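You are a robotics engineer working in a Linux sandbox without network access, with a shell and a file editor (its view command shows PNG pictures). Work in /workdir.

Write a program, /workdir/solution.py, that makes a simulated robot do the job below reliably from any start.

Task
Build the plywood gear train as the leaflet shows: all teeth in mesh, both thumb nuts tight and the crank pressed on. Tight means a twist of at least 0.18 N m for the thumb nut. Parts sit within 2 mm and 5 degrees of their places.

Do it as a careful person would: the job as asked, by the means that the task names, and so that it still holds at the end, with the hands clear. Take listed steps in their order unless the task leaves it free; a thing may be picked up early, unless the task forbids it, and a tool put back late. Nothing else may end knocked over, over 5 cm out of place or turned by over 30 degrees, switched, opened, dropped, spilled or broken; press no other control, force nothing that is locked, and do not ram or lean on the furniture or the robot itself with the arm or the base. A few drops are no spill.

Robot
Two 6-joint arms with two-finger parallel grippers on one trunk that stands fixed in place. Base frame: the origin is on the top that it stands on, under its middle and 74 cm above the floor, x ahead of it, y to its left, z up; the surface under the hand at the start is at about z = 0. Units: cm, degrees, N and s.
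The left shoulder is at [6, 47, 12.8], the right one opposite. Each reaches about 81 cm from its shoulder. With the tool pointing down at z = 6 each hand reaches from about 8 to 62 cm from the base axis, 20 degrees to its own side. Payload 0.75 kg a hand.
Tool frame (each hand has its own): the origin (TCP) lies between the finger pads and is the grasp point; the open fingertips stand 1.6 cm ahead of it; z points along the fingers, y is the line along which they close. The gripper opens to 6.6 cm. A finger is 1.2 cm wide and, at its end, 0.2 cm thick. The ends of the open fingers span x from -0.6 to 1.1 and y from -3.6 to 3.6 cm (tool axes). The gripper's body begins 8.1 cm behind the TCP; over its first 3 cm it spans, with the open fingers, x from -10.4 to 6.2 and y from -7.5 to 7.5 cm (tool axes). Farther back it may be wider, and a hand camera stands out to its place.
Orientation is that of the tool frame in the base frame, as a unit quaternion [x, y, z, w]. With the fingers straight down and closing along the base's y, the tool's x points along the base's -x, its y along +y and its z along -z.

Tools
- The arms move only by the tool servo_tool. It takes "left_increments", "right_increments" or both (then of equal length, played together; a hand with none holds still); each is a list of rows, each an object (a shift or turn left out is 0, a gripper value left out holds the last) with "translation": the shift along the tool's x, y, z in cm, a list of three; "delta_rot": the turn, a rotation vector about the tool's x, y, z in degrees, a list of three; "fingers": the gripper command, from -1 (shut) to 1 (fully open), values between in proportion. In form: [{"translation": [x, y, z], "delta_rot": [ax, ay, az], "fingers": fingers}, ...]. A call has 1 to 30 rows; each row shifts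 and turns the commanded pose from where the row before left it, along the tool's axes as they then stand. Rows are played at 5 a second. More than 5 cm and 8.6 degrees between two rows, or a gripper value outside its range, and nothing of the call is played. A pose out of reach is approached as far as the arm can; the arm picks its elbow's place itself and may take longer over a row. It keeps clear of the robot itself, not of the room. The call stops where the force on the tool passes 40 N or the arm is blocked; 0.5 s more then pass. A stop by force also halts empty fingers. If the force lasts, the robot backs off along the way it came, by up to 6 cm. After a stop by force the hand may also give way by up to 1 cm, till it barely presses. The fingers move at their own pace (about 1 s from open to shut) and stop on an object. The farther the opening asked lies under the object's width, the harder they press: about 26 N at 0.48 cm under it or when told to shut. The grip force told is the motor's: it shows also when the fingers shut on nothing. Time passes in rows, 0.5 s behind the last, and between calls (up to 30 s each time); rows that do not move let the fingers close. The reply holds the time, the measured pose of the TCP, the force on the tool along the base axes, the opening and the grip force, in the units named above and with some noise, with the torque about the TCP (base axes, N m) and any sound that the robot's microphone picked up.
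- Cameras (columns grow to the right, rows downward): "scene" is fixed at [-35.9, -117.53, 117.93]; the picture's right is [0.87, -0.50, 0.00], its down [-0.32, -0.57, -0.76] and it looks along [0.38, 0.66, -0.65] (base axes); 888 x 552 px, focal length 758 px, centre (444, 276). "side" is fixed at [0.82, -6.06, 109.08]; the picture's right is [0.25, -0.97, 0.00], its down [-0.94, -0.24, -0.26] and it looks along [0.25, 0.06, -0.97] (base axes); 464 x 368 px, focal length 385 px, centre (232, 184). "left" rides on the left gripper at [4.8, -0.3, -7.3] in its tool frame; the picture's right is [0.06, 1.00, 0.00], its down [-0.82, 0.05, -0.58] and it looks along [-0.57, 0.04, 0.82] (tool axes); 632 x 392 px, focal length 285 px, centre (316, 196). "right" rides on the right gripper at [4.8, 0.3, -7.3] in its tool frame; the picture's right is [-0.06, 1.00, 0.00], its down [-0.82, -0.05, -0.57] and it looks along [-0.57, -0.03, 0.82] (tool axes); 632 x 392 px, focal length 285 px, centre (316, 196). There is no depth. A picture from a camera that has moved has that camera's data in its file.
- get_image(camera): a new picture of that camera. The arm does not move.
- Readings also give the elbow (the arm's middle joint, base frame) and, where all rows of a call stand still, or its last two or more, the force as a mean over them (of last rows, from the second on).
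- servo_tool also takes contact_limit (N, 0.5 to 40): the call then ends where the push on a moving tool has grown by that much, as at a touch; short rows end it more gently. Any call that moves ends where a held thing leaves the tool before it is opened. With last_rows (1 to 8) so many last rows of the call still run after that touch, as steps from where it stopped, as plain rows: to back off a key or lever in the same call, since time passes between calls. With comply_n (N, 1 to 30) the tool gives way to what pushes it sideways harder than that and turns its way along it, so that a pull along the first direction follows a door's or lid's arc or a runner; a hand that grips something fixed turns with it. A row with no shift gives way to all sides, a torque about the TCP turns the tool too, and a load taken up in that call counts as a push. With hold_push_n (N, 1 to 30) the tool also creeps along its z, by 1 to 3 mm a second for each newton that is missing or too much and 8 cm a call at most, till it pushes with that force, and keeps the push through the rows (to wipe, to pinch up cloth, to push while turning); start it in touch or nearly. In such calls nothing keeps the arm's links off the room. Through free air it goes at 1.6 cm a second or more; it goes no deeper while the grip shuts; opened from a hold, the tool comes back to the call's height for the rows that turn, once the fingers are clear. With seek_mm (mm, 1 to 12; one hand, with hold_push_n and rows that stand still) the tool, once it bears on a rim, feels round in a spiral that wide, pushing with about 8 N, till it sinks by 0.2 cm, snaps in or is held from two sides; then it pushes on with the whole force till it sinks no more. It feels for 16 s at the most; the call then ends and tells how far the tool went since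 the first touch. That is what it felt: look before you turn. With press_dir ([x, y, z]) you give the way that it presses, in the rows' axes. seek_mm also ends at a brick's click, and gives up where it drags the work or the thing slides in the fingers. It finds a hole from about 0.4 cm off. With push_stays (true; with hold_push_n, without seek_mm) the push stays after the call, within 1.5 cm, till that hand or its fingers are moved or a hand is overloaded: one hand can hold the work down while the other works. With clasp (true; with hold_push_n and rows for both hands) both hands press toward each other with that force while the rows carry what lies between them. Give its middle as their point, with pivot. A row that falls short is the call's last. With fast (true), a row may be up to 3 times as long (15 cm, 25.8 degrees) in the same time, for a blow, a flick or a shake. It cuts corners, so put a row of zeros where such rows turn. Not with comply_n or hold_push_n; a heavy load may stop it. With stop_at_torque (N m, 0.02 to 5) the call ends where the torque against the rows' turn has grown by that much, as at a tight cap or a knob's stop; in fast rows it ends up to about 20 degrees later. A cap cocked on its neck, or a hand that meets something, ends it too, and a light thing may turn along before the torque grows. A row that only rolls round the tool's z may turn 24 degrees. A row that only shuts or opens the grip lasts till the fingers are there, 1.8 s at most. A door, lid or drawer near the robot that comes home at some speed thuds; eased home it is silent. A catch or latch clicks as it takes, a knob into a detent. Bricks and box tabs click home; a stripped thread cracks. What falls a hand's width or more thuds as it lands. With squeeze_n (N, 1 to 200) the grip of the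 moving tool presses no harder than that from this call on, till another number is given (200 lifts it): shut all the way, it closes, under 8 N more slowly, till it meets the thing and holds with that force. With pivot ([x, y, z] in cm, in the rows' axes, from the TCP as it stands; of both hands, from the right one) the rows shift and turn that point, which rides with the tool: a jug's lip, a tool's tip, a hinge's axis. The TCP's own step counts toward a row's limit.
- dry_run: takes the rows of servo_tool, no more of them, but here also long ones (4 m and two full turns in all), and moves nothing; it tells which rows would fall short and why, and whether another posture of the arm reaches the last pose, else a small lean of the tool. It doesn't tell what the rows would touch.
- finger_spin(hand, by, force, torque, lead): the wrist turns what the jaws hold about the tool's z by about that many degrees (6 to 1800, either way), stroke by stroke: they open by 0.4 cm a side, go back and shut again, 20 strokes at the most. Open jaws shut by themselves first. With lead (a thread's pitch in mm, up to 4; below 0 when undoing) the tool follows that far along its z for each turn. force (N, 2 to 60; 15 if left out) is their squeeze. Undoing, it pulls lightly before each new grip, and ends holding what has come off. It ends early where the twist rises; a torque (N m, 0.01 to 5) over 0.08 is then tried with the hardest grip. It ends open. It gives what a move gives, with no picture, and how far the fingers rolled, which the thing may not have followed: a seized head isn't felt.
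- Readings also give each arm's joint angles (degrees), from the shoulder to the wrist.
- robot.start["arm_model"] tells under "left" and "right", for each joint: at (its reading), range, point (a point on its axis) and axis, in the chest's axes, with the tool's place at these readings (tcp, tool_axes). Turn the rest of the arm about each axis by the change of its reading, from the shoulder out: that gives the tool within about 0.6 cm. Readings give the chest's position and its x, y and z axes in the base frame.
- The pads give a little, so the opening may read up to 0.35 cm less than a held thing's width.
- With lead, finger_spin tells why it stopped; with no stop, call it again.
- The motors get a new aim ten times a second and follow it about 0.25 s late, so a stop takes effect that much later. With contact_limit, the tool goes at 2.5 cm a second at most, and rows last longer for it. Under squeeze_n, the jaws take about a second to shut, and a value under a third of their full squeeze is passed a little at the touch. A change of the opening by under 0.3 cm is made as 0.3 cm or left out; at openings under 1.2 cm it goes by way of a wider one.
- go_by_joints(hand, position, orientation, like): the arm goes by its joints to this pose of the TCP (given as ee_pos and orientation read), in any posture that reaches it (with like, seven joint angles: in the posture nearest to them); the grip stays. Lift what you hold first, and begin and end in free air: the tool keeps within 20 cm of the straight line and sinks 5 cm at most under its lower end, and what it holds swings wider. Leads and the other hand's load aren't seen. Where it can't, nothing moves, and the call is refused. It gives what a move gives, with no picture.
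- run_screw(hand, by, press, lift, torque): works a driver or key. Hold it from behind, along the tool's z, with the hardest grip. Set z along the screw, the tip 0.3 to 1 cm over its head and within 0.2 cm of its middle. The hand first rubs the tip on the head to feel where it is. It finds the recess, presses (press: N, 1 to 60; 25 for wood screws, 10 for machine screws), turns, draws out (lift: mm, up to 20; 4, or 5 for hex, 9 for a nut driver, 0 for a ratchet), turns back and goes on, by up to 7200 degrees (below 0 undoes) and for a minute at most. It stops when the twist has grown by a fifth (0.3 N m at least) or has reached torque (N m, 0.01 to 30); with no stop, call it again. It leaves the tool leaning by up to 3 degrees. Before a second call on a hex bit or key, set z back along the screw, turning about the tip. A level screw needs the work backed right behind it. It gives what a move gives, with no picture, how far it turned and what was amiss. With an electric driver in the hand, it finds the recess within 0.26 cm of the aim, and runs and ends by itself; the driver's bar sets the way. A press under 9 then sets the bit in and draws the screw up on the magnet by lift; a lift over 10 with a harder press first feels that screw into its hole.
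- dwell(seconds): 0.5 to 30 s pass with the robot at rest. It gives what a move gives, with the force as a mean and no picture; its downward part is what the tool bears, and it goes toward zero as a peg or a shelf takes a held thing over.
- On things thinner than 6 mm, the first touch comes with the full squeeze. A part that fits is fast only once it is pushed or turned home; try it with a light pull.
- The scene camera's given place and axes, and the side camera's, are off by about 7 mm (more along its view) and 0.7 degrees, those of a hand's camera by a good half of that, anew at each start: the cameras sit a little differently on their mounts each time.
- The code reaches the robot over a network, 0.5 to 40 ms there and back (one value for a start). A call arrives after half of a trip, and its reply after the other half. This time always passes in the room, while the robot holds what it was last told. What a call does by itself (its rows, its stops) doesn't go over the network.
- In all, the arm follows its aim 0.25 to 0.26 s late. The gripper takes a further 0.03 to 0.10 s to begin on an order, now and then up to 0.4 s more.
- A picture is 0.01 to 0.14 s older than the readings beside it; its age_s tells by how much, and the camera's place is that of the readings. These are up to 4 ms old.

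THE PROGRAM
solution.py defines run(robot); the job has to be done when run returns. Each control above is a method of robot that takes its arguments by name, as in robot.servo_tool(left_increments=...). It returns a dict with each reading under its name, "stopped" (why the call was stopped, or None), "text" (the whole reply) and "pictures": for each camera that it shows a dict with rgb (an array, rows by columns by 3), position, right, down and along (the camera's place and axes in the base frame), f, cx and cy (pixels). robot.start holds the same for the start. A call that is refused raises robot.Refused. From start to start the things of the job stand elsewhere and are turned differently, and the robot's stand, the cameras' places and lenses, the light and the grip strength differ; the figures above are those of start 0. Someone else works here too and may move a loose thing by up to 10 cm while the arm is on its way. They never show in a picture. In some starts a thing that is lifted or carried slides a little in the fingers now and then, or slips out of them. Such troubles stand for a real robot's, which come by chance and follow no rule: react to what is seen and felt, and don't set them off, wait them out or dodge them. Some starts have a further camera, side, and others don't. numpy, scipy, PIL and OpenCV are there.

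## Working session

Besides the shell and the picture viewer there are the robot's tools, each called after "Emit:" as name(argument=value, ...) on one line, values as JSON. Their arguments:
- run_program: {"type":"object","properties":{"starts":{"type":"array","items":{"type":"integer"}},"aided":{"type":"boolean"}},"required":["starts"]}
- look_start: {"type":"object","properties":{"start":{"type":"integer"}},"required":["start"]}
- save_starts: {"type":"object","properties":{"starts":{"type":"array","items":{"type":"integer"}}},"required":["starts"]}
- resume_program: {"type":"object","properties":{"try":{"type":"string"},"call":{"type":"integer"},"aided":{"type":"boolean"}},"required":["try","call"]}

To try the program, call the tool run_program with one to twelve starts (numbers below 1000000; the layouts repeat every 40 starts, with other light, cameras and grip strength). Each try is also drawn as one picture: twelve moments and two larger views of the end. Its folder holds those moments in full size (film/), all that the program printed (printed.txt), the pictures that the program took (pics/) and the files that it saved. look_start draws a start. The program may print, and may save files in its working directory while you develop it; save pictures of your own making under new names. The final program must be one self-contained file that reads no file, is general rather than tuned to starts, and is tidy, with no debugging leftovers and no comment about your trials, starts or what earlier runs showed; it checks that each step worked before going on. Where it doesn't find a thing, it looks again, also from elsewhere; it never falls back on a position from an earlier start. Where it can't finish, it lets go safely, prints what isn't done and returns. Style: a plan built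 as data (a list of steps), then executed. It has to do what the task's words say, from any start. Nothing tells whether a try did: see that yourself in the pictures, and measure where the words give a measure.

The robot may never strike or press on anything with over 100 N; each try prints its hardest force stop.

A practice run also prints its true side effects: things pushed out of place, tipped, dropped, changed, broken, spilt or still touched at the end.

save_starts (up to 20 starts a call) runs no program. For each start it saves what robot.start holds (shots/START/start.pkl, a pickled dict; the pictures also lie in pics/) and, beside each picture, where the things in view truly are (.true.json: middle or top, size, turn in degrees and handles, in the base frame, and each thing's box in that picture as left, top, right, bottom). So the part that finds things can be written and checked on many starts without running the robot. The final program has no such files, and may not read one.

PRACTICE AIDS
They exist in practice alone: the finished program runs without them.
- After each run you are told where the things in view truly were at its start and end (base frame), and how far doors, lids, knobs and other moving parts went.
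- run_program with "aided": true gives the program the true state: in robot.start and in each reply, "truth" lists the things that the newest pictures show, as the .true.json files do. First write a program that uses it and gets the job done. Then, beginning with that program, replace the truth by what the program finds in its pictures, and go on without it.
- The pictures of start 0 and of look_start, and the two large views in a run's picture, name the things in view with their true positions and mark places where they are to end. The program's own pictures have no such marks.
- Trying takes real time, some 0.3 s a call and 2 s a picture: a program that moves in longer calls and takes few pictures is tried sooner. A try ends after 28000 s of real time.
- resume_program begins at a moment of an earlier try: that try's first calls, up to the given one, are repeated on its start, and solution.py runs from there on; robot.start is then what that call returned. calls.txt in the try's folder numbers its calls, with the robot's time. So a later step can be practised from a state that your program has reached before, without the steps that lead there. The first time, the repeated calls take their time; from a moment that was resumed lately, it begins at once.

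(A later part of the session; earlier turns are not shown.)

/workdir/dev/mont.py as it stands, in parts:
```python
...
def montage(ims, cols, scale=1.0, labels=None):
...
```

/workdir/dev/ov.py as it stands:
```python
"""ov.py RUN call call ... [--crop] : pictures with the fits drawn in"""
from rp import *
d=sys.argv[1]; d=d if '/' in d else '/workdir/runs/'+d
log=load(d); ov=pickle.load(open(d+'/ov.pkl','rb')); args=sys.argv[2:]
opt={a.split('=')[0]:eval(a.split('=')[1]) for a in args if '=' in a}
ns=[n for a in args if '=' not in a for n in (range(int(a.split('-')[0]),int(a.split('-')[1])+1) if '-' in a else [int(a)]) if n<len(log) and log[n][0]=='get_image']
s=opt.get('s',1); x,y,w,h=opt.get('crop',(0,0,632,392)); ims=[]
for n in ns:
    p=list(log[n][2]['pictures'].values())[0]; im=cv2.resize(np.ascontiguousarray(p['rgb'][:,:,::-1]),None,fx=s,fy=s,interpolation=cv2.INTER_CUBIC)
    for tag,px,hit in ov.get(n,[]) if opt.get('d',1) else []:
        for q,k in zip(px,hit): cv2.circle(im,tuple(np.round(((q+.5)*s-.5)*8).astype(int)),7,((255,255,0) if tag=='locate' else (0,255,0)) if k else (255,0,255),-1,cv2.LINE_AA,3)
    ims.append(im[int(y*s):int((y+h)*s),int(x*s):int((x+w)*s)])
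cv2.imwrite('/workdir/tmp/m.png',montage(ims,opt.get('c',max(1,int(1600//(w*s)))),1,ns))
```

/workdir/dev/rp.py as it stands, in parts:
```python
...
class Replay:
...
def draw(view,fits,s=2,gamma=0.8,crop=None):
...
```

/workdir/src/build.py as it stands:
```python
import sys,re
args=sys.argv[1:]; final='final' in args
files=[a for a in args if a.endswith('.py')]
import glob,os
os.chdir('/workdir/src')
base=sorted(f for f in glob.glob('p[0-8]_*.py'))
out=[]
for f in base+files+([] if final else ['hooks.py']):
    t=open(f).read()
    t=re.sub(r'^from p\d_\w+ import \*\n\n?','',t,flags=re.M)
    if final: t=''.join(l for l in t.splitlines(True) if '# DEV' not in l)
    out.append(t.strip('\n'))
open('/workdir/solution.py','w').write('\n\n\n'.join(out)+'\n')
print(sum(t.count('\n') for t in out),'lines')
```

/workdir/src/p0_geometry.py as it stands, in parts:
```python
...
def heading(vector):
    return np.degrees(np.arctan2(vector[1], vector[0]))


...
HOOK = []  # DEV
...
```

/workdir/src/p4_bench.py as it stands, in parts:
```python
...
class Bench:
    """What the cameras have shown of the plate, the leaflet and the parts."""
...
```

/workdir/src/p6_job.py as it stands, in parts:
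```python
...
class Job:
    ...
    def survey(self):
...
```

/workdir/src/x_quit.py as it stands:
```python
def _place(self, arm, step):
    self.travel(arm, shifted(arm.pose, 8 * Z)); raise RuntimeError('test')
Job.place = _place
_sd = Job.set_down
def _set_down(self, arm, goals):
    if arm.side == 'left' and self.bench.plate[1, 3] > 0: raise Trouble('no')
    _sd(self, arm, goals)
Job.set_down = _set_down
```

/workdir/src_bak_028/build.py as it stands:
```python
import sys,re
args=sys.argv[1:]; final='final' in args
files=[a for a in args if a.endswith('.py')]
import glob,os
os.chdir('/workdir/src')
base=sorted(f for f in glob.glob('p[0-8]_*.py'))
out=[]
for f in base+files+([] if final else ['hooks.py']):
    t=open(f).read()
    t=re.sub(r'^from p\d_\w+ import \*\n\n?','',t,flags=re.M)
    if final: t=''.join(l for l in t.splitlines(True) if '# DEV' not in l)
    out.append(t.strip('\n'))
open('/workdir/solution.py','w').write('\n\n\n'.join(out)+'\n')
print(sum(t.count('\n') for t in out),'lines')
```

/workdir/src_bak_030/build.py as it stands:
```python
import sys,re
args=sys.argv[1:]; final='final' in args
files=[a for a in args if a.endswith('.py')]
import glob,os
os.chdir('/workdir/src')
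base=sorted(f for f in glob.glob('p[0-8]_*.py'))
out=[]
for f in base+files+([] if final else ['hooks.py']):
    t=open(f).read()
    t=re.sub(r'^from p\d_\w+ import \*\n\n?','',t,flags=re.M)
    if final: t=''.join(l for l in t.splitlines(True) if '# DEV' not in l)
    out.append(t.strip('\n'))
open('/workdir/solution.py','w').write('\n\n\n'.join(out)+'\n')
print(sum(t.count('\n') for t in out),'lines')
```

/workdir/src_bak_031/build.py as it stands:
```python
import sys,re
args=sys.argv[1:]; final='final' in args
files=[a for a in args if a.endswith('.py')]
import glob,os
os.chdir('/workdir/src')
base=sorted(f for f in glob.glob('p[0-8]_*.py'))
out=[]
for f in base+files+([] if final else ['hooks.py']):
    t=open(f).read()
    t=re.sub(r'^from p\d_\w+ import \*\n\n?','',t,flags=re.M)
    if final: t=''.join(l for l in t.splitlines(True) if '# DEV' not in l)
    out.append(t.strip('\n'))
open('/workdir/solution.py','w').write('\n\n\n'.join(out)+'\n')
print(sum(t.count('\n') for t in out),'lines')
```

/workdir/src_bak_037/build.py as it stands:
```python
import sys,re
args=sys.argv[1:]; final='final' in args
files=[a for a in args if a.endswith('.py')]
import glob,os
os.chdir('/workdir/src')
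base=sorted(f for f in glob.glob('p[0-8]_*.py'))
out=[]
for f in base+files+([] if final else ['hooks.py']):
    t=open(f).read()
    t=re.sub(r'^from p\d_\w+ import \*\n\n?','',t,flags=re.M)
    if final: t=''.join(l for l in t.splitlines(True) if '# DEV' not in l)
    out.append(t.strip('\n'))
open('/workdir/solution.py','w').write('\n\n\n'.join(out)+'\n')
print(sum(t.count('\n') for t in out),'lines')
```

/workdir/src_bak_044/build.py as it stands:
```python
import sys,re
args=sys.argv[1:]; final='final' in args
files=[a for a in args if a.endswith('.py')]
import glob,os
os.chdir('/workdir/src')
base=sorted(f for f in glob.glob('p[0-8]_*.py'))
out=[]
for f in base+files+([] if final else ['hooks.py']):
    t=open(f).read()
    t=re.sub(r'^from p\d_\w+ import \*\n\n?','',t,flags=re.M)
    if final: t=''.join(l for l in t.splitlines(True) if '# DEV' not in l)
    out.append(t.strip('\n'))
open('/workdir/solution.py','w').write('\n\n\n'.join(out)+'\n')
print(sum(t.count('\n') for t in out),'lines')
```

Emit:
run_program(starts=[1,2])

```text
start 1: the program ran to its end; ended at 72 s after 34 calls; force stops 0; side effects: none; picture: runs/045_start1/film.png
truly, at the start (base frame, cm): short spacer middle [20.9, 10.5, 0.6], turned 145.0 degrees; tall spacer middle [31.6, 35.8, 1.1], turned -173.0 degrees; black pillar middle [41.6, -38.2, 2.1], turned 44.0 degrees; black pillar middle [35.1, -38.2, 2.1], turned 46.0 degrees; blue gear middle [38.6, 32.8, 2.2], turned -124.0 degrees; yellow gear middle [45.4, 49.6, 0.9], turned 146.0 degrees; green gear middle [20.3, 33.6, 0.9], turned -23.0 degrees; red gear middle [28.7, -24.9, 0.9], turned 48.0 degrees; gear bridge middle [47.1, 11.7, 1.7], turned -67.0 degrees; thumb nut middle [37.3, -22.4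, 0.7], turned 175.0 degrees; thumb nut middle [19.0, -42.2, 0.7], turned 152.0 degrees; orange crank middle [46.1, -6.6, 1.0], turned 116.0 degrees; bridge rest middle [47.1, 11.7, 0.7], turned -67.0 degrees; leaflet middle [65.7, -2.1, 13.3], turned -92.0 degrees
truly, at the end (base frame, cm): short spacer middle [20.9, 10.7, 0.6], turned 144.0 degrees; tall spacer middle [31.6, 35.8, 1.1], turned -173.0 degrees; black pillar middle [41.6, -38.2, 2.1], turned 44.0 degrees; black pillar middle [35.1, -38.2, 2.1], turned 46.0 degrees; blue gear middle [38.6, 32.8, 2.2], turned -124.0 degrees; yellow gear middle [45.4, 49.6, 0.9], turned 146.0 degrees; green gear middle [20.3, 33.6, 0.9], turned -23.0 degrees; red gear middle [28.7, -24.9, 0.9], turned 48.0 degrees; gear bridge middle [47.1, 11.7, 1.7], turned -67.0 degrees; thumb nut middle [37.3, -22.4, 0.7], turned 175.0 degrees; thumb nut middle [19.0, -42.2, 0.7], turned 152.0 degrees; orange crank middle [46.1, -6.6, 1.0], turned 116.0 degrees
Stopped, because test. Not done: mount the short spacer on the middle axle; mount the tall spacer on the right axle; mount the yellow gear on the left axle; mount the blue gear on the front axle; mount the green gear on the middle axle; mount the red gear on the right axle; mount the pillar on the left stud; mount the pillar on the right stud; mount the bridge on the studs; mount the thumb nut on the left stud; tighten the thumb nut on the left stud; mount the thumb nut on the right stud; tighten the thumb nut on the right stud; mount the crank on the shaft; press the crank on the shaft
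0 troubles

start 2: the program ran to its end; ended at 70 s after 38 calls; force stops 0; side effects: none; picture: runs/045_start2/film.png
truly, at the start (base frame, cm): short spacer middle [15.0, 23.2, 0.6], turned 61.0 degrees; tall spacer middle [43.5, 34.7, 1.1], turned -82.0 degrees; black pillar middle [24.1, -22.5, 2.1], turned -50.0 degrees; black pillar middle [15.8, -11.5, 2.1], turned -135.0 degrees; blue gear middle [15.1, 11.9, 2.2], turned -146.0 degrees; yellow gear middle [59.9, 20.7, 0.9], turned -77.0 degrees; green gear middle [28.4, 41.7, 0.9], turned 93.0 degrees; red gear middle [28.1, -44.8, 0.9], turned -82.0 degrees; gear bridge middle [46.1, 8.4, 1.7], turned -81.0 degrees; thumb nut middle [24.9, -17.9, 0.7], turned 101.0 degrees; thumb nut middle [32.8, -26.4, 0.7], turned -147.0 degrees; orange crank middle [50.6, -19.9, 1.0], turned -9.0 degrees; bridge rest middle [46.1, 8.4, 0.7], turned -81.0 degrees; leaflet middle [66.8, -8.4, 13.3], turned -89.0 degrees
truly, at the end (base frame, cm): short spacer middle [23.1, 21.2, 0.6], turned 62.0 degrees; tall spacer middle [43.5, 34.7, 1.1], turned -82.0 degrees; black pillar middle [24.1, -22.5, 2.1], turned -50.0 degrees; black pillar middle [15.8, -11.5, 2.1], turned -135.0 degrees; blue gear middle [15.1, 11.9, 2.2], turned -146.0 degrees; yellow gear middle [59.9, 20.7, 0.9], turned -77.0 degrees; green gear middle [28.4, 41.7, 0.9], turned 93.0 degrees; red gear middle [28.1, -44.8, 0.9], turned -82.0 degrees; gear bridge middle [46.1, 8.4, 1.7], turned -81.0 degrees; thumb nut middle [24.9, -17.9, 0.7], turned 101.0 degrees; thumb nut middle [32.8, -26.4, 0.7], turned -147.0 degrees; orange crank middle [50.6, -19.9, 1.0], turned -9.0 degrees
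Stopped, because test. Not done: mount the short spacer on the middle axle; mount the tall spacer on the right axle; mount the yellow gear on the left axle; mount the blue gear on the front axle; mount the green gear on the middle axle; mount the red gear on the right axle; mount the pillar on the left stud; mount the pillar on the right stud; mount the bridge on the studs; mount the thumb nut on the left stud; tighten the thumb nut on the left stud; mount the thumb nut on the right stud; tighten the thumb nut on the right stud; mount the crank on the shaft; press the crank on the shaft
0 troubles
```

```bash
cd /workdir; python src/build.py final; awk 'length>120{print FNR": "length}' solution.py; python -c "import ast;ast.parse(open('solution.py').read())"; rm -rf src_bak_046; cp -r src src_bak_046; cp solution.py src_bak_046/final.py
```

```text
1883 lines
```

Emit:
run_program(starts=[214,215,216,217,218,219,220,221,222,223,224,225])

```text
start 214: the program ran to its end; ended at 714 s after 458 calls; force stops 0; side effects: none; picture: runs/046_start214/film.png
truly, at the start (base frame, cm): short spacer middle [15.8, 3.3, 0.6], turned 48.0 degrees; tall spacer middle [20.2, 16.5, 1.1], turned 139.0 degrees; black pillar middle [26.9, -20.0, 2.1], turned -141.0 degrees; black pillar middle [31.5, -16.3, 2.1], turned -129.0 degrees; blue gear middle [4.5, 18.5, 2.2], turned 35.0 degrees; yellow gear middle [45.1, 26.0, 0.9], turned -1.0 degrees; green gear middle [28.9, 43.6, 0.9], turned -130.0 degrees; red gear middle [42.5, -24.3, 0.9], turned 86.0 degrees; gear bridge middle [46.0, -5.6, 1.7], turned -93.0 degrees; thumb nut middle [16.8, 11.5, 0.7], turned -3.0 degrees; thumb nut middle [21.4, -16.0, 0.7], turned 25.0 degrees; orange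 crank middle [35.2, -35.6, 1.0], turned -15.0 degrees
truly, at the end (base frame, cm): short spacer middle [35.0, 4.5, 2.4], turned 49.0 degrees; tall spacer middle [35.0, -1.1, 2.9], turned 140.0 degrees; black pillar middle [35.0, -6.2, 3.9], turned -81.0 degrees; black pillar middle [35.0, 16.2, 3.9], turned -128.0 degrees; blue gear middle [29.1, 7.1, 4.0], turned 29.0 degrees; yellow gear middle [35.0, 10.5, 2.7], turned -12.0 degrees; green gear middle [35.0, 4.5, 3.8], turned -137.0 degrees; red gear middle [35.0, -1.1, 4.9], turned 106.0 degrees; gear bridge middle [35.0, 5.1, 6.2], turned -90.0 degrees; thumb nut middle [35.0, 16.2, 7.2], turned 4.0 degrees; thumb nut middle [35.0, -6.2, 7.2], turned 43.0 degrees; orange crank middle [29.1, 5.9, 6.3], turned -90.0 degrees

start 215: the program ran to its end; ended at 727 s after 456 calls; force stops 0; side effects: none; picture: runs/046_start215/film.png
truly, at the start (base frame, cm): short spacer middle [12.9, 4.8, 0.6], turned -135.0 degrees; tall spacer middle [42.5, 31.6, 1.1], turned -102.0 degrees; black pillar middle [30.3, -34.0, 2.1], turned 33.0 degrees; black pillar middle [18.8, -3.4, 2.1], turned -104.0 degrees; blue gear middle [36.0, 31.6, 2.2], turned -3.0 degrees; yellow gear middle [7.3, 14.7, 0.9], turned 94.0 degrees; green gear middle [37.1, 41.6, 0.9], turned 78.0 degrees; red gear middle [1.5, -30.0, 0.9], turned -88.0 degrees; gear bridge middle [45.5, 7.0, 1.7], turned -68.0 degrees; thumb nut middle [42.9, -8.6, 0.7], turned 140.0 degrees; thumb nut middle [29.3, -18.8, 0.7], turned -95.0 degrees; orange crank middle [17.0, -26.2, 1.0], turned -100.0 degrees; bridge rest middle [45.5, 7.0, 0.7], turned -68.0 degrees; leaflet middle [63.7, 16.2, 13.3], turned -92.0 degrees
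truly, at the end (base frame, cm): short spacer middle [30.0, 9.5, 2.4], turned -134.0 degrees; tall spacer middle [30.0, 3.9, 2.9], turned -102.0 degrees; black pillar middle [30.0, -1.2, 3.8], turned 105.0 degrees; black pillar middle [30.1, 21.2, 3.9], turned -105.0 degrees; blue gear middle [24.1, 12.1, 4.0], turned -11.0 degrees; yellow gear middle [30.0, 15.5, 2.7], turned 85.0 degrees; green gear middle [30.0, 9.5, 3.8], turned 84.0 degrees; red gear middle [30.0, 3.9, 4.9], turned -176.0 degrees; gear bridge middle [30.0, 10.0, 6.2], turned -90.0 degrees; thumb nut middle [30.0, 21.2, 7.2], turned 149.0 degrees; thumb nut middle [30.0, -1.2, 7.1], turned -96.0 degrees; orange crank middle [24.1, 10.9, 6.3], turned -89.0 degrees

start 216: the program ran to its end; ended at 763 s after 475 calls; force stops 0; side effects: none; picture: runs/046_start216/film.png
truly, at the start (base frame, cm): short spacer middle [17.2, -1.3, 0.6], turned -133.0 degrees; tall spacer middle [9.6, 0.2, 1.1], turned 169.0 degrees; black pillar middle [15.8, 4.3, 2.1], turned -69.0 degrees; black pillar middle [33.1, -27.9, 2.1], turned 25.0 degrees; blue gear middle [8.5, 16.6, 2.2], turned 121.0 degrees; yellow gear middle [28.5, 48.9, 0.9], turned -75.0 degrees; green gear middle [24.8, 34.6, 0.9], turned -143.0 degrees; red gear middle [8.2, -11.2, 0.9], turned -82.0 degrees; gear bridge middle [42.6, -1.4, 1.7], turned -97.0 degrees; thumb nut middle [43.4, -22.0, 0.7], turned -36.0 degrees; thumb nut middle [19.3, -30.2, 0.7], turned 171.0 degrees; orange crank middle [24.5, -20.1, 1.0], turned 161.0 degrees; bridge rest middle [42.6, -1.4, 0.7], turned -97.0 degrees; leaflet middle [58.6, -1.6, 13.3], turned -90.0 degrees
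truly, at the end (base frame, cm): tall spacer middle [30.0, -1.1, 2.9], turned 109.0 degrees; black pillar middle [30.0, 16.2, 3.9], turned -69.0 degrees; black pillar middle [30.0, -6.2, 3.9], turned 97.0 degrees; blue gear middle [24.1, 7.1, 4.0], turned 128.0 degrees; yellow gear middle [30.0, 10.5, 2.7], turned -120.0 degrees; green gear middle [30.0, 4.5, 3.8], turned -156.0 degrees; red gear middle [30.0, -1.1, 4.9], turned -43.0 degrees; gear bridge middle [30.0, 5.1, 6.2], turned -90.0 degrees; thumb nut middle [30.0, 16.2, 7.2], turned -18.0 degrees; thumb nut middle [30.0, -6.2, 7.2], turned -174.0 degrees; orange crank middle [24.1, 5.9, 6.3], turned -90.0 degrees

start 217: the program ran to its end; ended at 715 s after 455 calls; force stops 0; side effects: none; picture: runs/046_start217/film.png
truly, at the start (base frame, cm): short spacer middle [48.2, 41.6, 0.6], turned 24.0 degrees; tall spacer middle [25.7, 46.8, 1.1], turned -149.0 degrees; black pillar middle [16.4, 7.0, 2.1], turned 74.0 degrees; black pillar middle [19.0, -30.6, 2.1], turned 123.0 degrees; blue gear middle [46.7, 48.2, 2.2], turned 178.0 degrees; yellow gear middle [36.0, 34.1, 0.9], turned 174.0 degrees; green gear middle [51.9, 26.4, 0.9], turned 87.0 degrees; red gear middle [14.7, -5.8, 0.9], turned -170.0 degrees; gear bridge middle [47.4, 1.0, 1.7], turned -83.0 degrees; thumb nut middle [38.4, -16.3, 0.7], turned 4.0 degrees; thumb nut middle [12.4, -15.7, 0.7], turned -80.0 degrees; orange crank middle [29.2, -25.1, 1.0], turned 75.0 degrees; bridge rest middle [47.4, 1.0, 0.7], turned -83.0 degrees; leaflet middle [67.7, -4.5, 13.3], turned -88.0 degrees
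truly, at the end (base frame, cm): short spacer middle [35.0, 4.5, 2.4], turned 13.0 degrees; tall spacer middle [35.0, -1.1, 2.9], turned 152.0 degrees; black pillar middle [35.0, 16.2, 3.9], turned 75.0 degrees; black pillar middle [35.0, -6.2, 3.9], turned -163.0 degrees; blue gear middle [29.1, 7.1, 4.0], turned 180.0 degrees; yellow gear middle [35.0, 10.5, 2.7], turned 168.0 degrees; green gear middle [35.0, 4.5, 3.8], turned 58.0 degrees; red gear middle [35.0, -1.1, 4.9], turned -162.0 degrees; gear bridge middle [35.0, 5.0, 6.2], turned -90.0 degrees; thumb nut middle [35.0, -6.2, 7.2], turned 19.0 degrees; thumb nut middle [35.0, 16.2, 7.2], turned -66.0 degrees; orange crank middle [29.1, 5.9, 6.3], turned -90.0 degrees

start 218: the program ran to its end; ended at 1009 s after 659 calls; force stops 0; side effects: none; picture: runs/046_start218/film.png
truly, at the start (base frame, cm): short spacer middle [12.6, -6.2, 0.6], turned 52.0 degrees; tall spacer middle [21.9, -6.9, 1.1], turned -150.0 degrees; black pillar middle [27.7, -56.8, 2.1], turned -34.0 degrees; black pillar middle [41.1, -46.9, 2.1], turned 65.0 degrees; blue gear middle [22.8, 17.1, 2.2], turned -98.0 degrees; yellow gear middle [50.6, 29.7, 0.9], turned 8.0 degrees; green gear middle [39.9, 17.1, 0.9], turned 62.0 degrees; red gear middle [22.1, -32.3, 0.9], turned 60.0 degrees; gear bridge middle [46.8, -11.4, 1.7], turned -99.0 degrees; thumb nut middle [40.4, -37.3, 0.7], turned 126.0 degrees; thumb nut middle [45.6, -28.0, 0.7], turned -68.0 degrees; orange crank middle [26.4, -47.5, 1.0], turned -90.0 degrees; leaflet middle [64.0, -18.2, 13.3], turned -94.0 degrees; bridge rest middle [46.8, -11.4, 0.7], turned -99.0 degrees
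truly, at the end (base frame, cm): short spacer middle [35.0, -10.5, 2.4], turned 52.0 degrees; tall spacer middle [35.0, -16.1, 2.9], turned -114.0 degrees; black pillar middle [35.0, -21.2, 3.9], turned 111.0 degrees; black pillar middle [35.0, 1.2, 3.9], turned 90.0 degrees; blue gear middle [29.1, -7.9, 4.0], turned -95.0 degrees; yellow gear middle [35.0, -4.5, 2.7], turned -36.0 degrees; green gear middle [35.0, -10.5, 3.8], turned 71.0 degrees; red gear middle [35.0, -16.1, 4.9], turned 70.0 degrees; gear bridge middle [35.0, -10.1, 6.2], turned -90.0 degrees; thumb nut middle [35.0, -21.2, 7.2], turned 143.0 degrees; thumb nut middle [35.0, 1.2, 7.2], turned -48.0 degrees; orange crank middle [29.1, -9.0, 6.3], turned -91.0 degrees

start 219: the program ran to its end; ended at 753 s after 479 calls; force stops 0; side effects: none; picture: runs/046_start219/film.png
truly, at the start (base frame, cm): short spacer middle [34.3, 26.8, 0.6], turned 55.0 degrees; tall spacer middle [12.4, 9.8, 1.1], turned -47.0 degrees; black pillar middle [11.7, -8.8, 2.1], turned 170.0 degrees; black pillar middle [29.1, -32.9, 2.1], turned 154.0 degrees; blue gear middle [31.3, 45.8, 2.2], turned 120.0 degrees; yellow gear middle [19.9, 22.5, 0.9], turned -159.0 degrees; green gear middle [43.8, 44.7, 0.9], turned 0.0 degrees; red gear middle [42.8, -19.5, 0.9], turned -143.0 degrees; gear bridge middle [48.1, 7.0, 1.7], turned -101.0 degrees; thumb nut middle [47.8, -30.5, 0.7], turned -43.0 degrees; thumb nut middle [24.3, -28.0, 0.7], turned -152.0 degrees; orange crank middle [8.8, -31.6, 1.0], turned -168.0 degrees; bridge rest middle [48.1, 7.0, 0.7], turned -101.0 degrees; leaflet middle [65.8, 7.7, 13.3], turned -86.0 degrees
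truly, at the end (base frame, cm): short spacer middle [35.0, 4.5, 2.4], turned 53.0 degrees; tall spacer middle [35.0, -1.1, 2.9], turned -46.0 degrees; black pillar middle [35.0, 16.2, 3.8], turned 171.0 degrees; black pillar middle [35.0, -6.2, 3.9], turned -130.0 degrees; blue gear middle [29.1, 7.1, 4.0], turned 101.0 degrees; yellow gear middle [35.0, 10.5, 2.7], turned -156.0 degrees; green gear middle [35.0, 4.5, 3.8], turned -12.0 degrees; red gear middle [35.0, -1.1, 4.9], turned -103.0 degrees; gear bridge middle [35.0, 4.9, 6.2], turned -90.0 degrees; thumb nut middle [35.0, -6.2, 7.2], turned 69.0 degrees; thumb nut middle [35.0, 16.2, 7.1], turned -150.0 degrees; orange crank middle [29.1, 5.9, 6.3], turned -89.0 degrees

start 220: the program ran to its end; ended at 741 s after 498 calls; force stops 0; side effects: none; picture: runs/046_start220/film.png
truly, at the start (base frame, cm): short spacer middle [7.0, 10.9, 0.6], turned -9.0 degrees; tall spacer middle [21.3, 19.5, 1.1], turned -145.0 degrees; black pillar middle [52.8, -7.3, 2.1], turned 31.0 degrees; black pillar middle [31.6, -24.2, 2.1], turned 43.0 degrees; blue gear middle [21.1, 28.8, 2.2], turned -171.0 degrees; yellow gear middle [44.3, 15.8, 0.9], turned 70.0 degrees; green gear middle [39.8, 33.2, 0.9], turned 120.0 degrees; red gear middle [18.4, -3.4, 0.9], turned -63.0 degrees; gear bridge middle [46.5, -7.0, 1.7], turned -90.0 degrees; thumb nut middle [52.4, -23.4, 0.7], turned -9.0 degrees; thumb nut middle [38.2, -23.4, 0.7], turned 1.0 degrees; orange crank middle [20.2, -20.5, 1.0], turned 159.0 degrees; bridge rest middle [46.5, -7.0, 0.7], turned -90.0 degrees; leaflet middle [69.0, -5.8, 13.3], turned -97.0 degrees
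truly, at the end (base frame, cm): short spacer middle [35.0, -5.5, 2.4], turned 3.0 degrees; tall spacer middle [35.0, -11.1, 2.9], turned -145.0 degrees; black pillar middle [35.0, 6.2, 3.9], turned 42.0 degrees; black pillar middle [35.0, -16.2, 3.9], turned 67.0 degrees; blue gear middle [29.1, -2.9, 4.0], turned 163.0 degrees; yellow gear middle [35.0, 0.5, 2.7], turned 36.0 degrees; green gear middle [35.0, -5.5, 3.8], turned 71.0 degrees; red gear middle [35.0, -11.1, 4.9], turned -48.0 degrees; gear bridge middle [34.9, -5.0, 6.2], turned -90.0 degrees; thumb nut middle [35.0, -16.2, 7.2], turned -59.0 degrees; thumb nut middle [35.0, 6.2, 7.2], turned 15.0 degrees; orange crank middle [29.1, -4.1, 6.3], turned -90.0 degrees

start 221: the program ran to its end; ended at 777 s after 480 calls; force stops 0; side effects: none; picture: runs/046_start221/film.png
truly, at the start (base frame, cm): short spacer middle [17.0, 15.0, 0.6], turned 54.0 degrees; tall spacer middle [14.3, 3.5, 1.1], turned -18.0 degrees; black pillar middle [20.5, -18.2, 2.1], turned 178.0 degrees; black pillar middle [26.2, -29.9, 2.1], turned 108.0 degrees; blue gear middle [10.4, 23.0, 2.2], turned -6.0 degrees; yellow gear middle [37.5, 25.6, 0.9], turned 69.0 degrees; green gear middle [33.4, 41.5, 0.9], turned 46.0 degrees; red gear middle [27.9, -20.4, 0.9], turned -167.0 degrees; gear bridge middle [44.4, 1.8, 1.7], turned -75.0 degrees; thumb nut middle [43.4, -13.6, 0.7], turned -176.0 degrees; thumb nut middle [33.5, -32.8, 0.7], turned 19.0 degrees; orange crank middle [1.3, -23.8, 1.0], turned -3.0 degrees; bridge rest middle [44.4, 1.8, 0.7], turned -75.0 degrees; leaflet middle [64.0, 10.6, 13.3], turned -84.0 degrees
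truly, at the end (base frame, cm): short spacer middle [30.0, 4.5, 2.4], turned 30.0 degrees; tall spacer middle [30.0, -1.1, 2.9], turned -19.0 degrees; black pillar middle [30.0, 16.2, 3.9], turned 178.0 degrees; black pillar middle [30.0, -6.2, 3.9], turned 168.0 degrees; blue gear middle [24.1, 7.1, 4.0], turned 0.0 degrees; yellow gear middle [30.0, 10.5, 2.7], turned 60.0 degrees; green gear middle [30.0, 4.5, 3.8], turned 25.0 degrees; red gear middle [30.0, -1.1, 4.9], turned -144.0 degrees; gear bridge middle [30.0, 5.0, 6.2], turned -90.0 degrees; thumb nut middle [30.0, 16.2, 7.2], turned -127.0 degrees; thumb nut middle [30.0, -6.2, 7.2], turned 56.0 degrees; orange crank middle [24.1, 6.0, 6.3], turned -90.0 degrees

start 222: the program ran to its end; ended at 774 s after 492 calls; force stops 0; side effects: none; picture: runs/046_start222/film.png
truly, at the start (base frame, cm): short spacer middle [21.6, 25.3, 0.6], turned -66.0 degrees; tall spacer middle [16.2, 18.0, 1.1], turned 65.0 degrees; black pillar middle [49.8, -9.5, 2.1], turned 1.0 degrees; black pillar middle [33.8, -27.9, 2.1], turned -91.0 degrees; blue gear middle [12.3, -0.7, 2.2], turned -143.0 degrees; yellow gear middle [30.2, 32.2, 0.9], turned -4.0 degrees; green gear middle [29.9, 18.3, 0.9], turned -13.0 degrees; red gear middle [45.3, -26.7, 0.9], turned -147.0 degrees; gear bridge middle [41.7, -3.1, 1.7], turned -81.0 degrees; thumb nut middle [21.5, -28.7, 0.7], turned 47.0 degrees; thumb nut middle [26.0, -49.3, 0.7], turned -32.0 degrees; orange crank middle [6.1, -10.3, 1.0], turned -142.0 degrees; bridge rest middle [41.7, -3.1, 0.7], turned -81.0 degrees; leaflet middle [63.8, -1.1, 13.3], turned -92.0 degrees
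truly, at the end (base frame, cm): short spacer middle [30.0, -5.5, 2.4], turned -81.0 degrees; tall spacer middle [30.0, -11.1, 2.9], turned 63.0 degrees; black pillar middle [30.0, 6.2, 3.9], turned 13.0 degrees; black pillar middle [30.0, -16.2, 3.8], turned -43.0 degrees; blue gear middle [24.1, -2.9, 4.0], turned -124.0 degrees; yellow gear middle [30.0, 0.5, 2.7], turned -53.0 degrees; green gear middle [30.0, -5.5, 3.8], turned -27.0 degrees; red gear middle [30.0, -11.1, 4.9], turned -94.0 degrees; gear bridge middle [30.0, -5.0, 6.2], turned -90.0 degrees; thumb nut middle [30.0, 6.2, 7.2], turned 27.0 degrees; thumb nut middle [30.0, -16.2, 7.1], turned -17.0 degrees; orange crank middle [24.1, -4.0, 6.3], turned -90.0 degrees

start 223: the program ran to its end; ended at 814 s after 507 calls; force stops 0; side effects: none; picture: runs/046_start223/film.png
truly, at the start (base frame, cm): short spacer middle [45.7, 3.8, 0.6], turned 93.0 degrees; tall spacer middle [41.9, 34.5, 1.1], turned 83.0 degrees; black pillar middle [26.5, -41.9, 2.1], turned -37.0 degrees; black pillar middle [37.7, -19.0, 2.1], turned 175.0 degrees; blue gear middle [52.4, 27.7, 2.2], turned -129.0 degrees; yellow gear middle [9.1, 14.0, 0.9], turned 152.0 degrees; green gear middle [22.7, 37.4, 0.9], turned 120.0 degrees; red gear middle [25.9, -16.0, 0.9], turned 51.0 degrees; gear bridge middle [50.9, 4.6, 1.7], turned -88.0 degrees; thumb nut middle [12.9, -22.3, 0.7], turned 85.0 degrees; thumb nut middle [15.8, -27.0, 0.7], turned 95.0 degrees; orange crank middle [12.8, 3.6, 1.0], turned -42.0 degrees; bridge rest middle [50.9, 4.6, 0.7], turned -88.0 degrees; leaflet middle [69.3, 9.0, 13.3], turned -89.0 degrees
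truly, at the end (base frame, cm): tall spacer middle [35.0, -1.1, 2.9], turned 59.0 degrees; black pillar middle [35.0, -6.2, 3.9], turned 32.0 degrees; black pillar middle [35.0, 16.2, 3.9], turned 174.0 degrees; blue gear middle [29.1, 7.1, 4.0], turned -137.0 degrees; yellow gear middle [35.0, 10.5, 2.7], turned 156.0 degrees; green gear middle [35.0, 4.5, 3.8], turned 118.0 degrees; red gear middle [35.0, -1.1, 4.9], turned 65.0 degrees; gear bridge middle [35.0, 4.9, 6.2], turned -90.0 degrees; thumb nut middle [35.0, 16.2, 7.2], turned 102.0 degrees; thumb nut middle [35.0, -6.2, 7.2], turned 115.0 degrees; orange crank middle [29.2, 5.9, 6.3], turned -86.0 degrees

start 224: the program ran to its end; ended at 69 s after 40 calls; force stops 0; side effects: none; picture: runs/046_start224/film.png
truly, at the start (base frame, cm): short spacer middle [15.5, -7.1, 0.6], turned -6.0 degrees; tall spacer middle [7.7, 3.0, 1.1], turned 87.0 degrees; black pillar middle [23.2, -27.5, 2.1], turned 89.0 degrees; black pillar middle [24.6, -43.9, 2.1], turned -34.0 degrees; blue gear middle [19.8, 22.2, 2.2], turned -146.0 degrees; yellow gear middle [40.8, 35.3, 0.9], turned 64.0 degrees; green gear middle [42.0, 19.9, 0.9], turned 36.0 degrees; red gear middle [36.0, -31.7, 0.9], turned -134.0 degrees; gear bridge middle [41.3, -7.3, 1.7], turned -93.0 degrees; thumb nut middle [46.4, -20.3, 0.7], turned -6.0 degrees; thumb nut middle [17.3, -37.1, 0.7], turned 22.0 degrees; orange crank middle [12.2, -19.3, 1.0], turned -139.0 degrees; bridge rest middle [41.3, -7.3, 0.7], turned -93.0 degrees
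truly, at the end (base frame, cm): short spacer middle [15.5, -7.1, 0.6], turned -6.0 degrees; tall spacer middle [7.7, 3.0, 1.1], turned 87.0 degrees; black pillar middle [23.2, -27.5, 2.1], turned 89.0 degrees; black pillar middle [24.6, -43.9, 2.1], turned -34.0 degrees; blue gear middle [19.8, 22.2, 2.2], turned -146.0 degrees; yellow gear middle [40.8, 35.3, 0.9], turned 64.0 degrees; green gear middle [42.0, 19.9, 0.9], turned 36.0 degrees; red gear middle [36.0, -31.7, 0.9], turned -134.0 degrees; gear bridge middle [41.3, -7.3, 1.7], turned -93.0 degrees; thumb nut middle [46.4, -20.3, 0.7], turned -6.0 degrees; thumb nut middle [17.3, -37.1, 0.7], turned 22.0 degrees; orange crank middle [12.2, -19.3, 1.0], turned -139.0 degrees
Stopped, because the plate was not found. Not done: mount the short spacer on the middle axle; mount the tall spacer on the right axle; mount the yellow gear on the left axle; mount the blue gear on the front axle; mount the green gear on the middle axle; mount the red gear on the right axle; mount the pillar on the left stud; mount the pillar on the right stud; mount the bridge on the studs; mount the thumb nut on the left stud; tighten the thumb nut on the left stud; mount the thumb nut on the right stud; tighten the thumb nut on the right stud; mount the crank on the shaft; press the crank on the shaft

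start 225: the program ran to its end; ended at 781 s after 489 calls; force stops 0; side effects: none; picture: runs/046_start225/film.png
truly, at the start (base frame, cm): short spacer middle [35.7, 16.1, 0.6], turned 20.0 degrees; tall spacer middle [16.8, 19.4, 1.1], turned -103.0 degrees; black pillar middle [42.3, -44.6, 2.1], turned -166.0 degrees; black pillar middle [26.4, -21.3, 2.1], turned 156.0 degrees; blue gear middle [24.8, 46.8, 2.2], turned 175.0 degrees; yellow gear middle [35.2, 45.7, 0.9], turned 177.0 degrees; green gear middle [48.4, 27.3, 0.9], turned 125.0 degrees; red gear middle [5.7, -26.5, 0.9], turned 163.0 degrees; gear bridge middle [43.8, 2.8, 1.7], turned -78.0 degrees; thumb nut middle [26.8, -42.1, 0.7], turned -136.0 degrees; thumb nut middle [11.1, -10.8, 0.7], turned 91.0 degrees; orange crank middle [42.1, -15.1, 1.0], turned -63.0 degrees; bridge rest middle [43.8, 2.8, 0.7], turned -78.0 degrees; leaflet middle [64.6, -4.0, 13.3], turned -96.0 degrees
truly, at the end (base frame, cm): short spacer middle [30.0, -0.5, 2.4], turned 32.0 degrees; tall spacer middle [30.0, -6.1, 2.9], turned -102.0 degrees; black pillar middle [30.0, -11.2, 3.9], turned -60.0 degrees; black pillar middle [30.0, 11.2, 3.9], turned 156.0 degrees; blue gear middle [24.1, 2.1, 4.0], turned 163.0 degrees; yellow gear middle [30.0, 5.5, 2.7], turned -179.0 degrees; green gear middle [30.0, -0.5, 3.8], turned 90.0 degrees; red gear middle [30.0, -6.1, 4.9], turned 160.0 degrees; gear bridge middle [30.0, -0.1, 6.2], turned -90.0 degrees; thumb nut middle [30.0, -11.2, 7.2], turned -55.0 degrees; thumb nut middle [30.0, 11.2, 7.2], turned 68.0 degrees; orange crank middle [24.1, 0.9, 6.3], turned -89.0 degrees
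```

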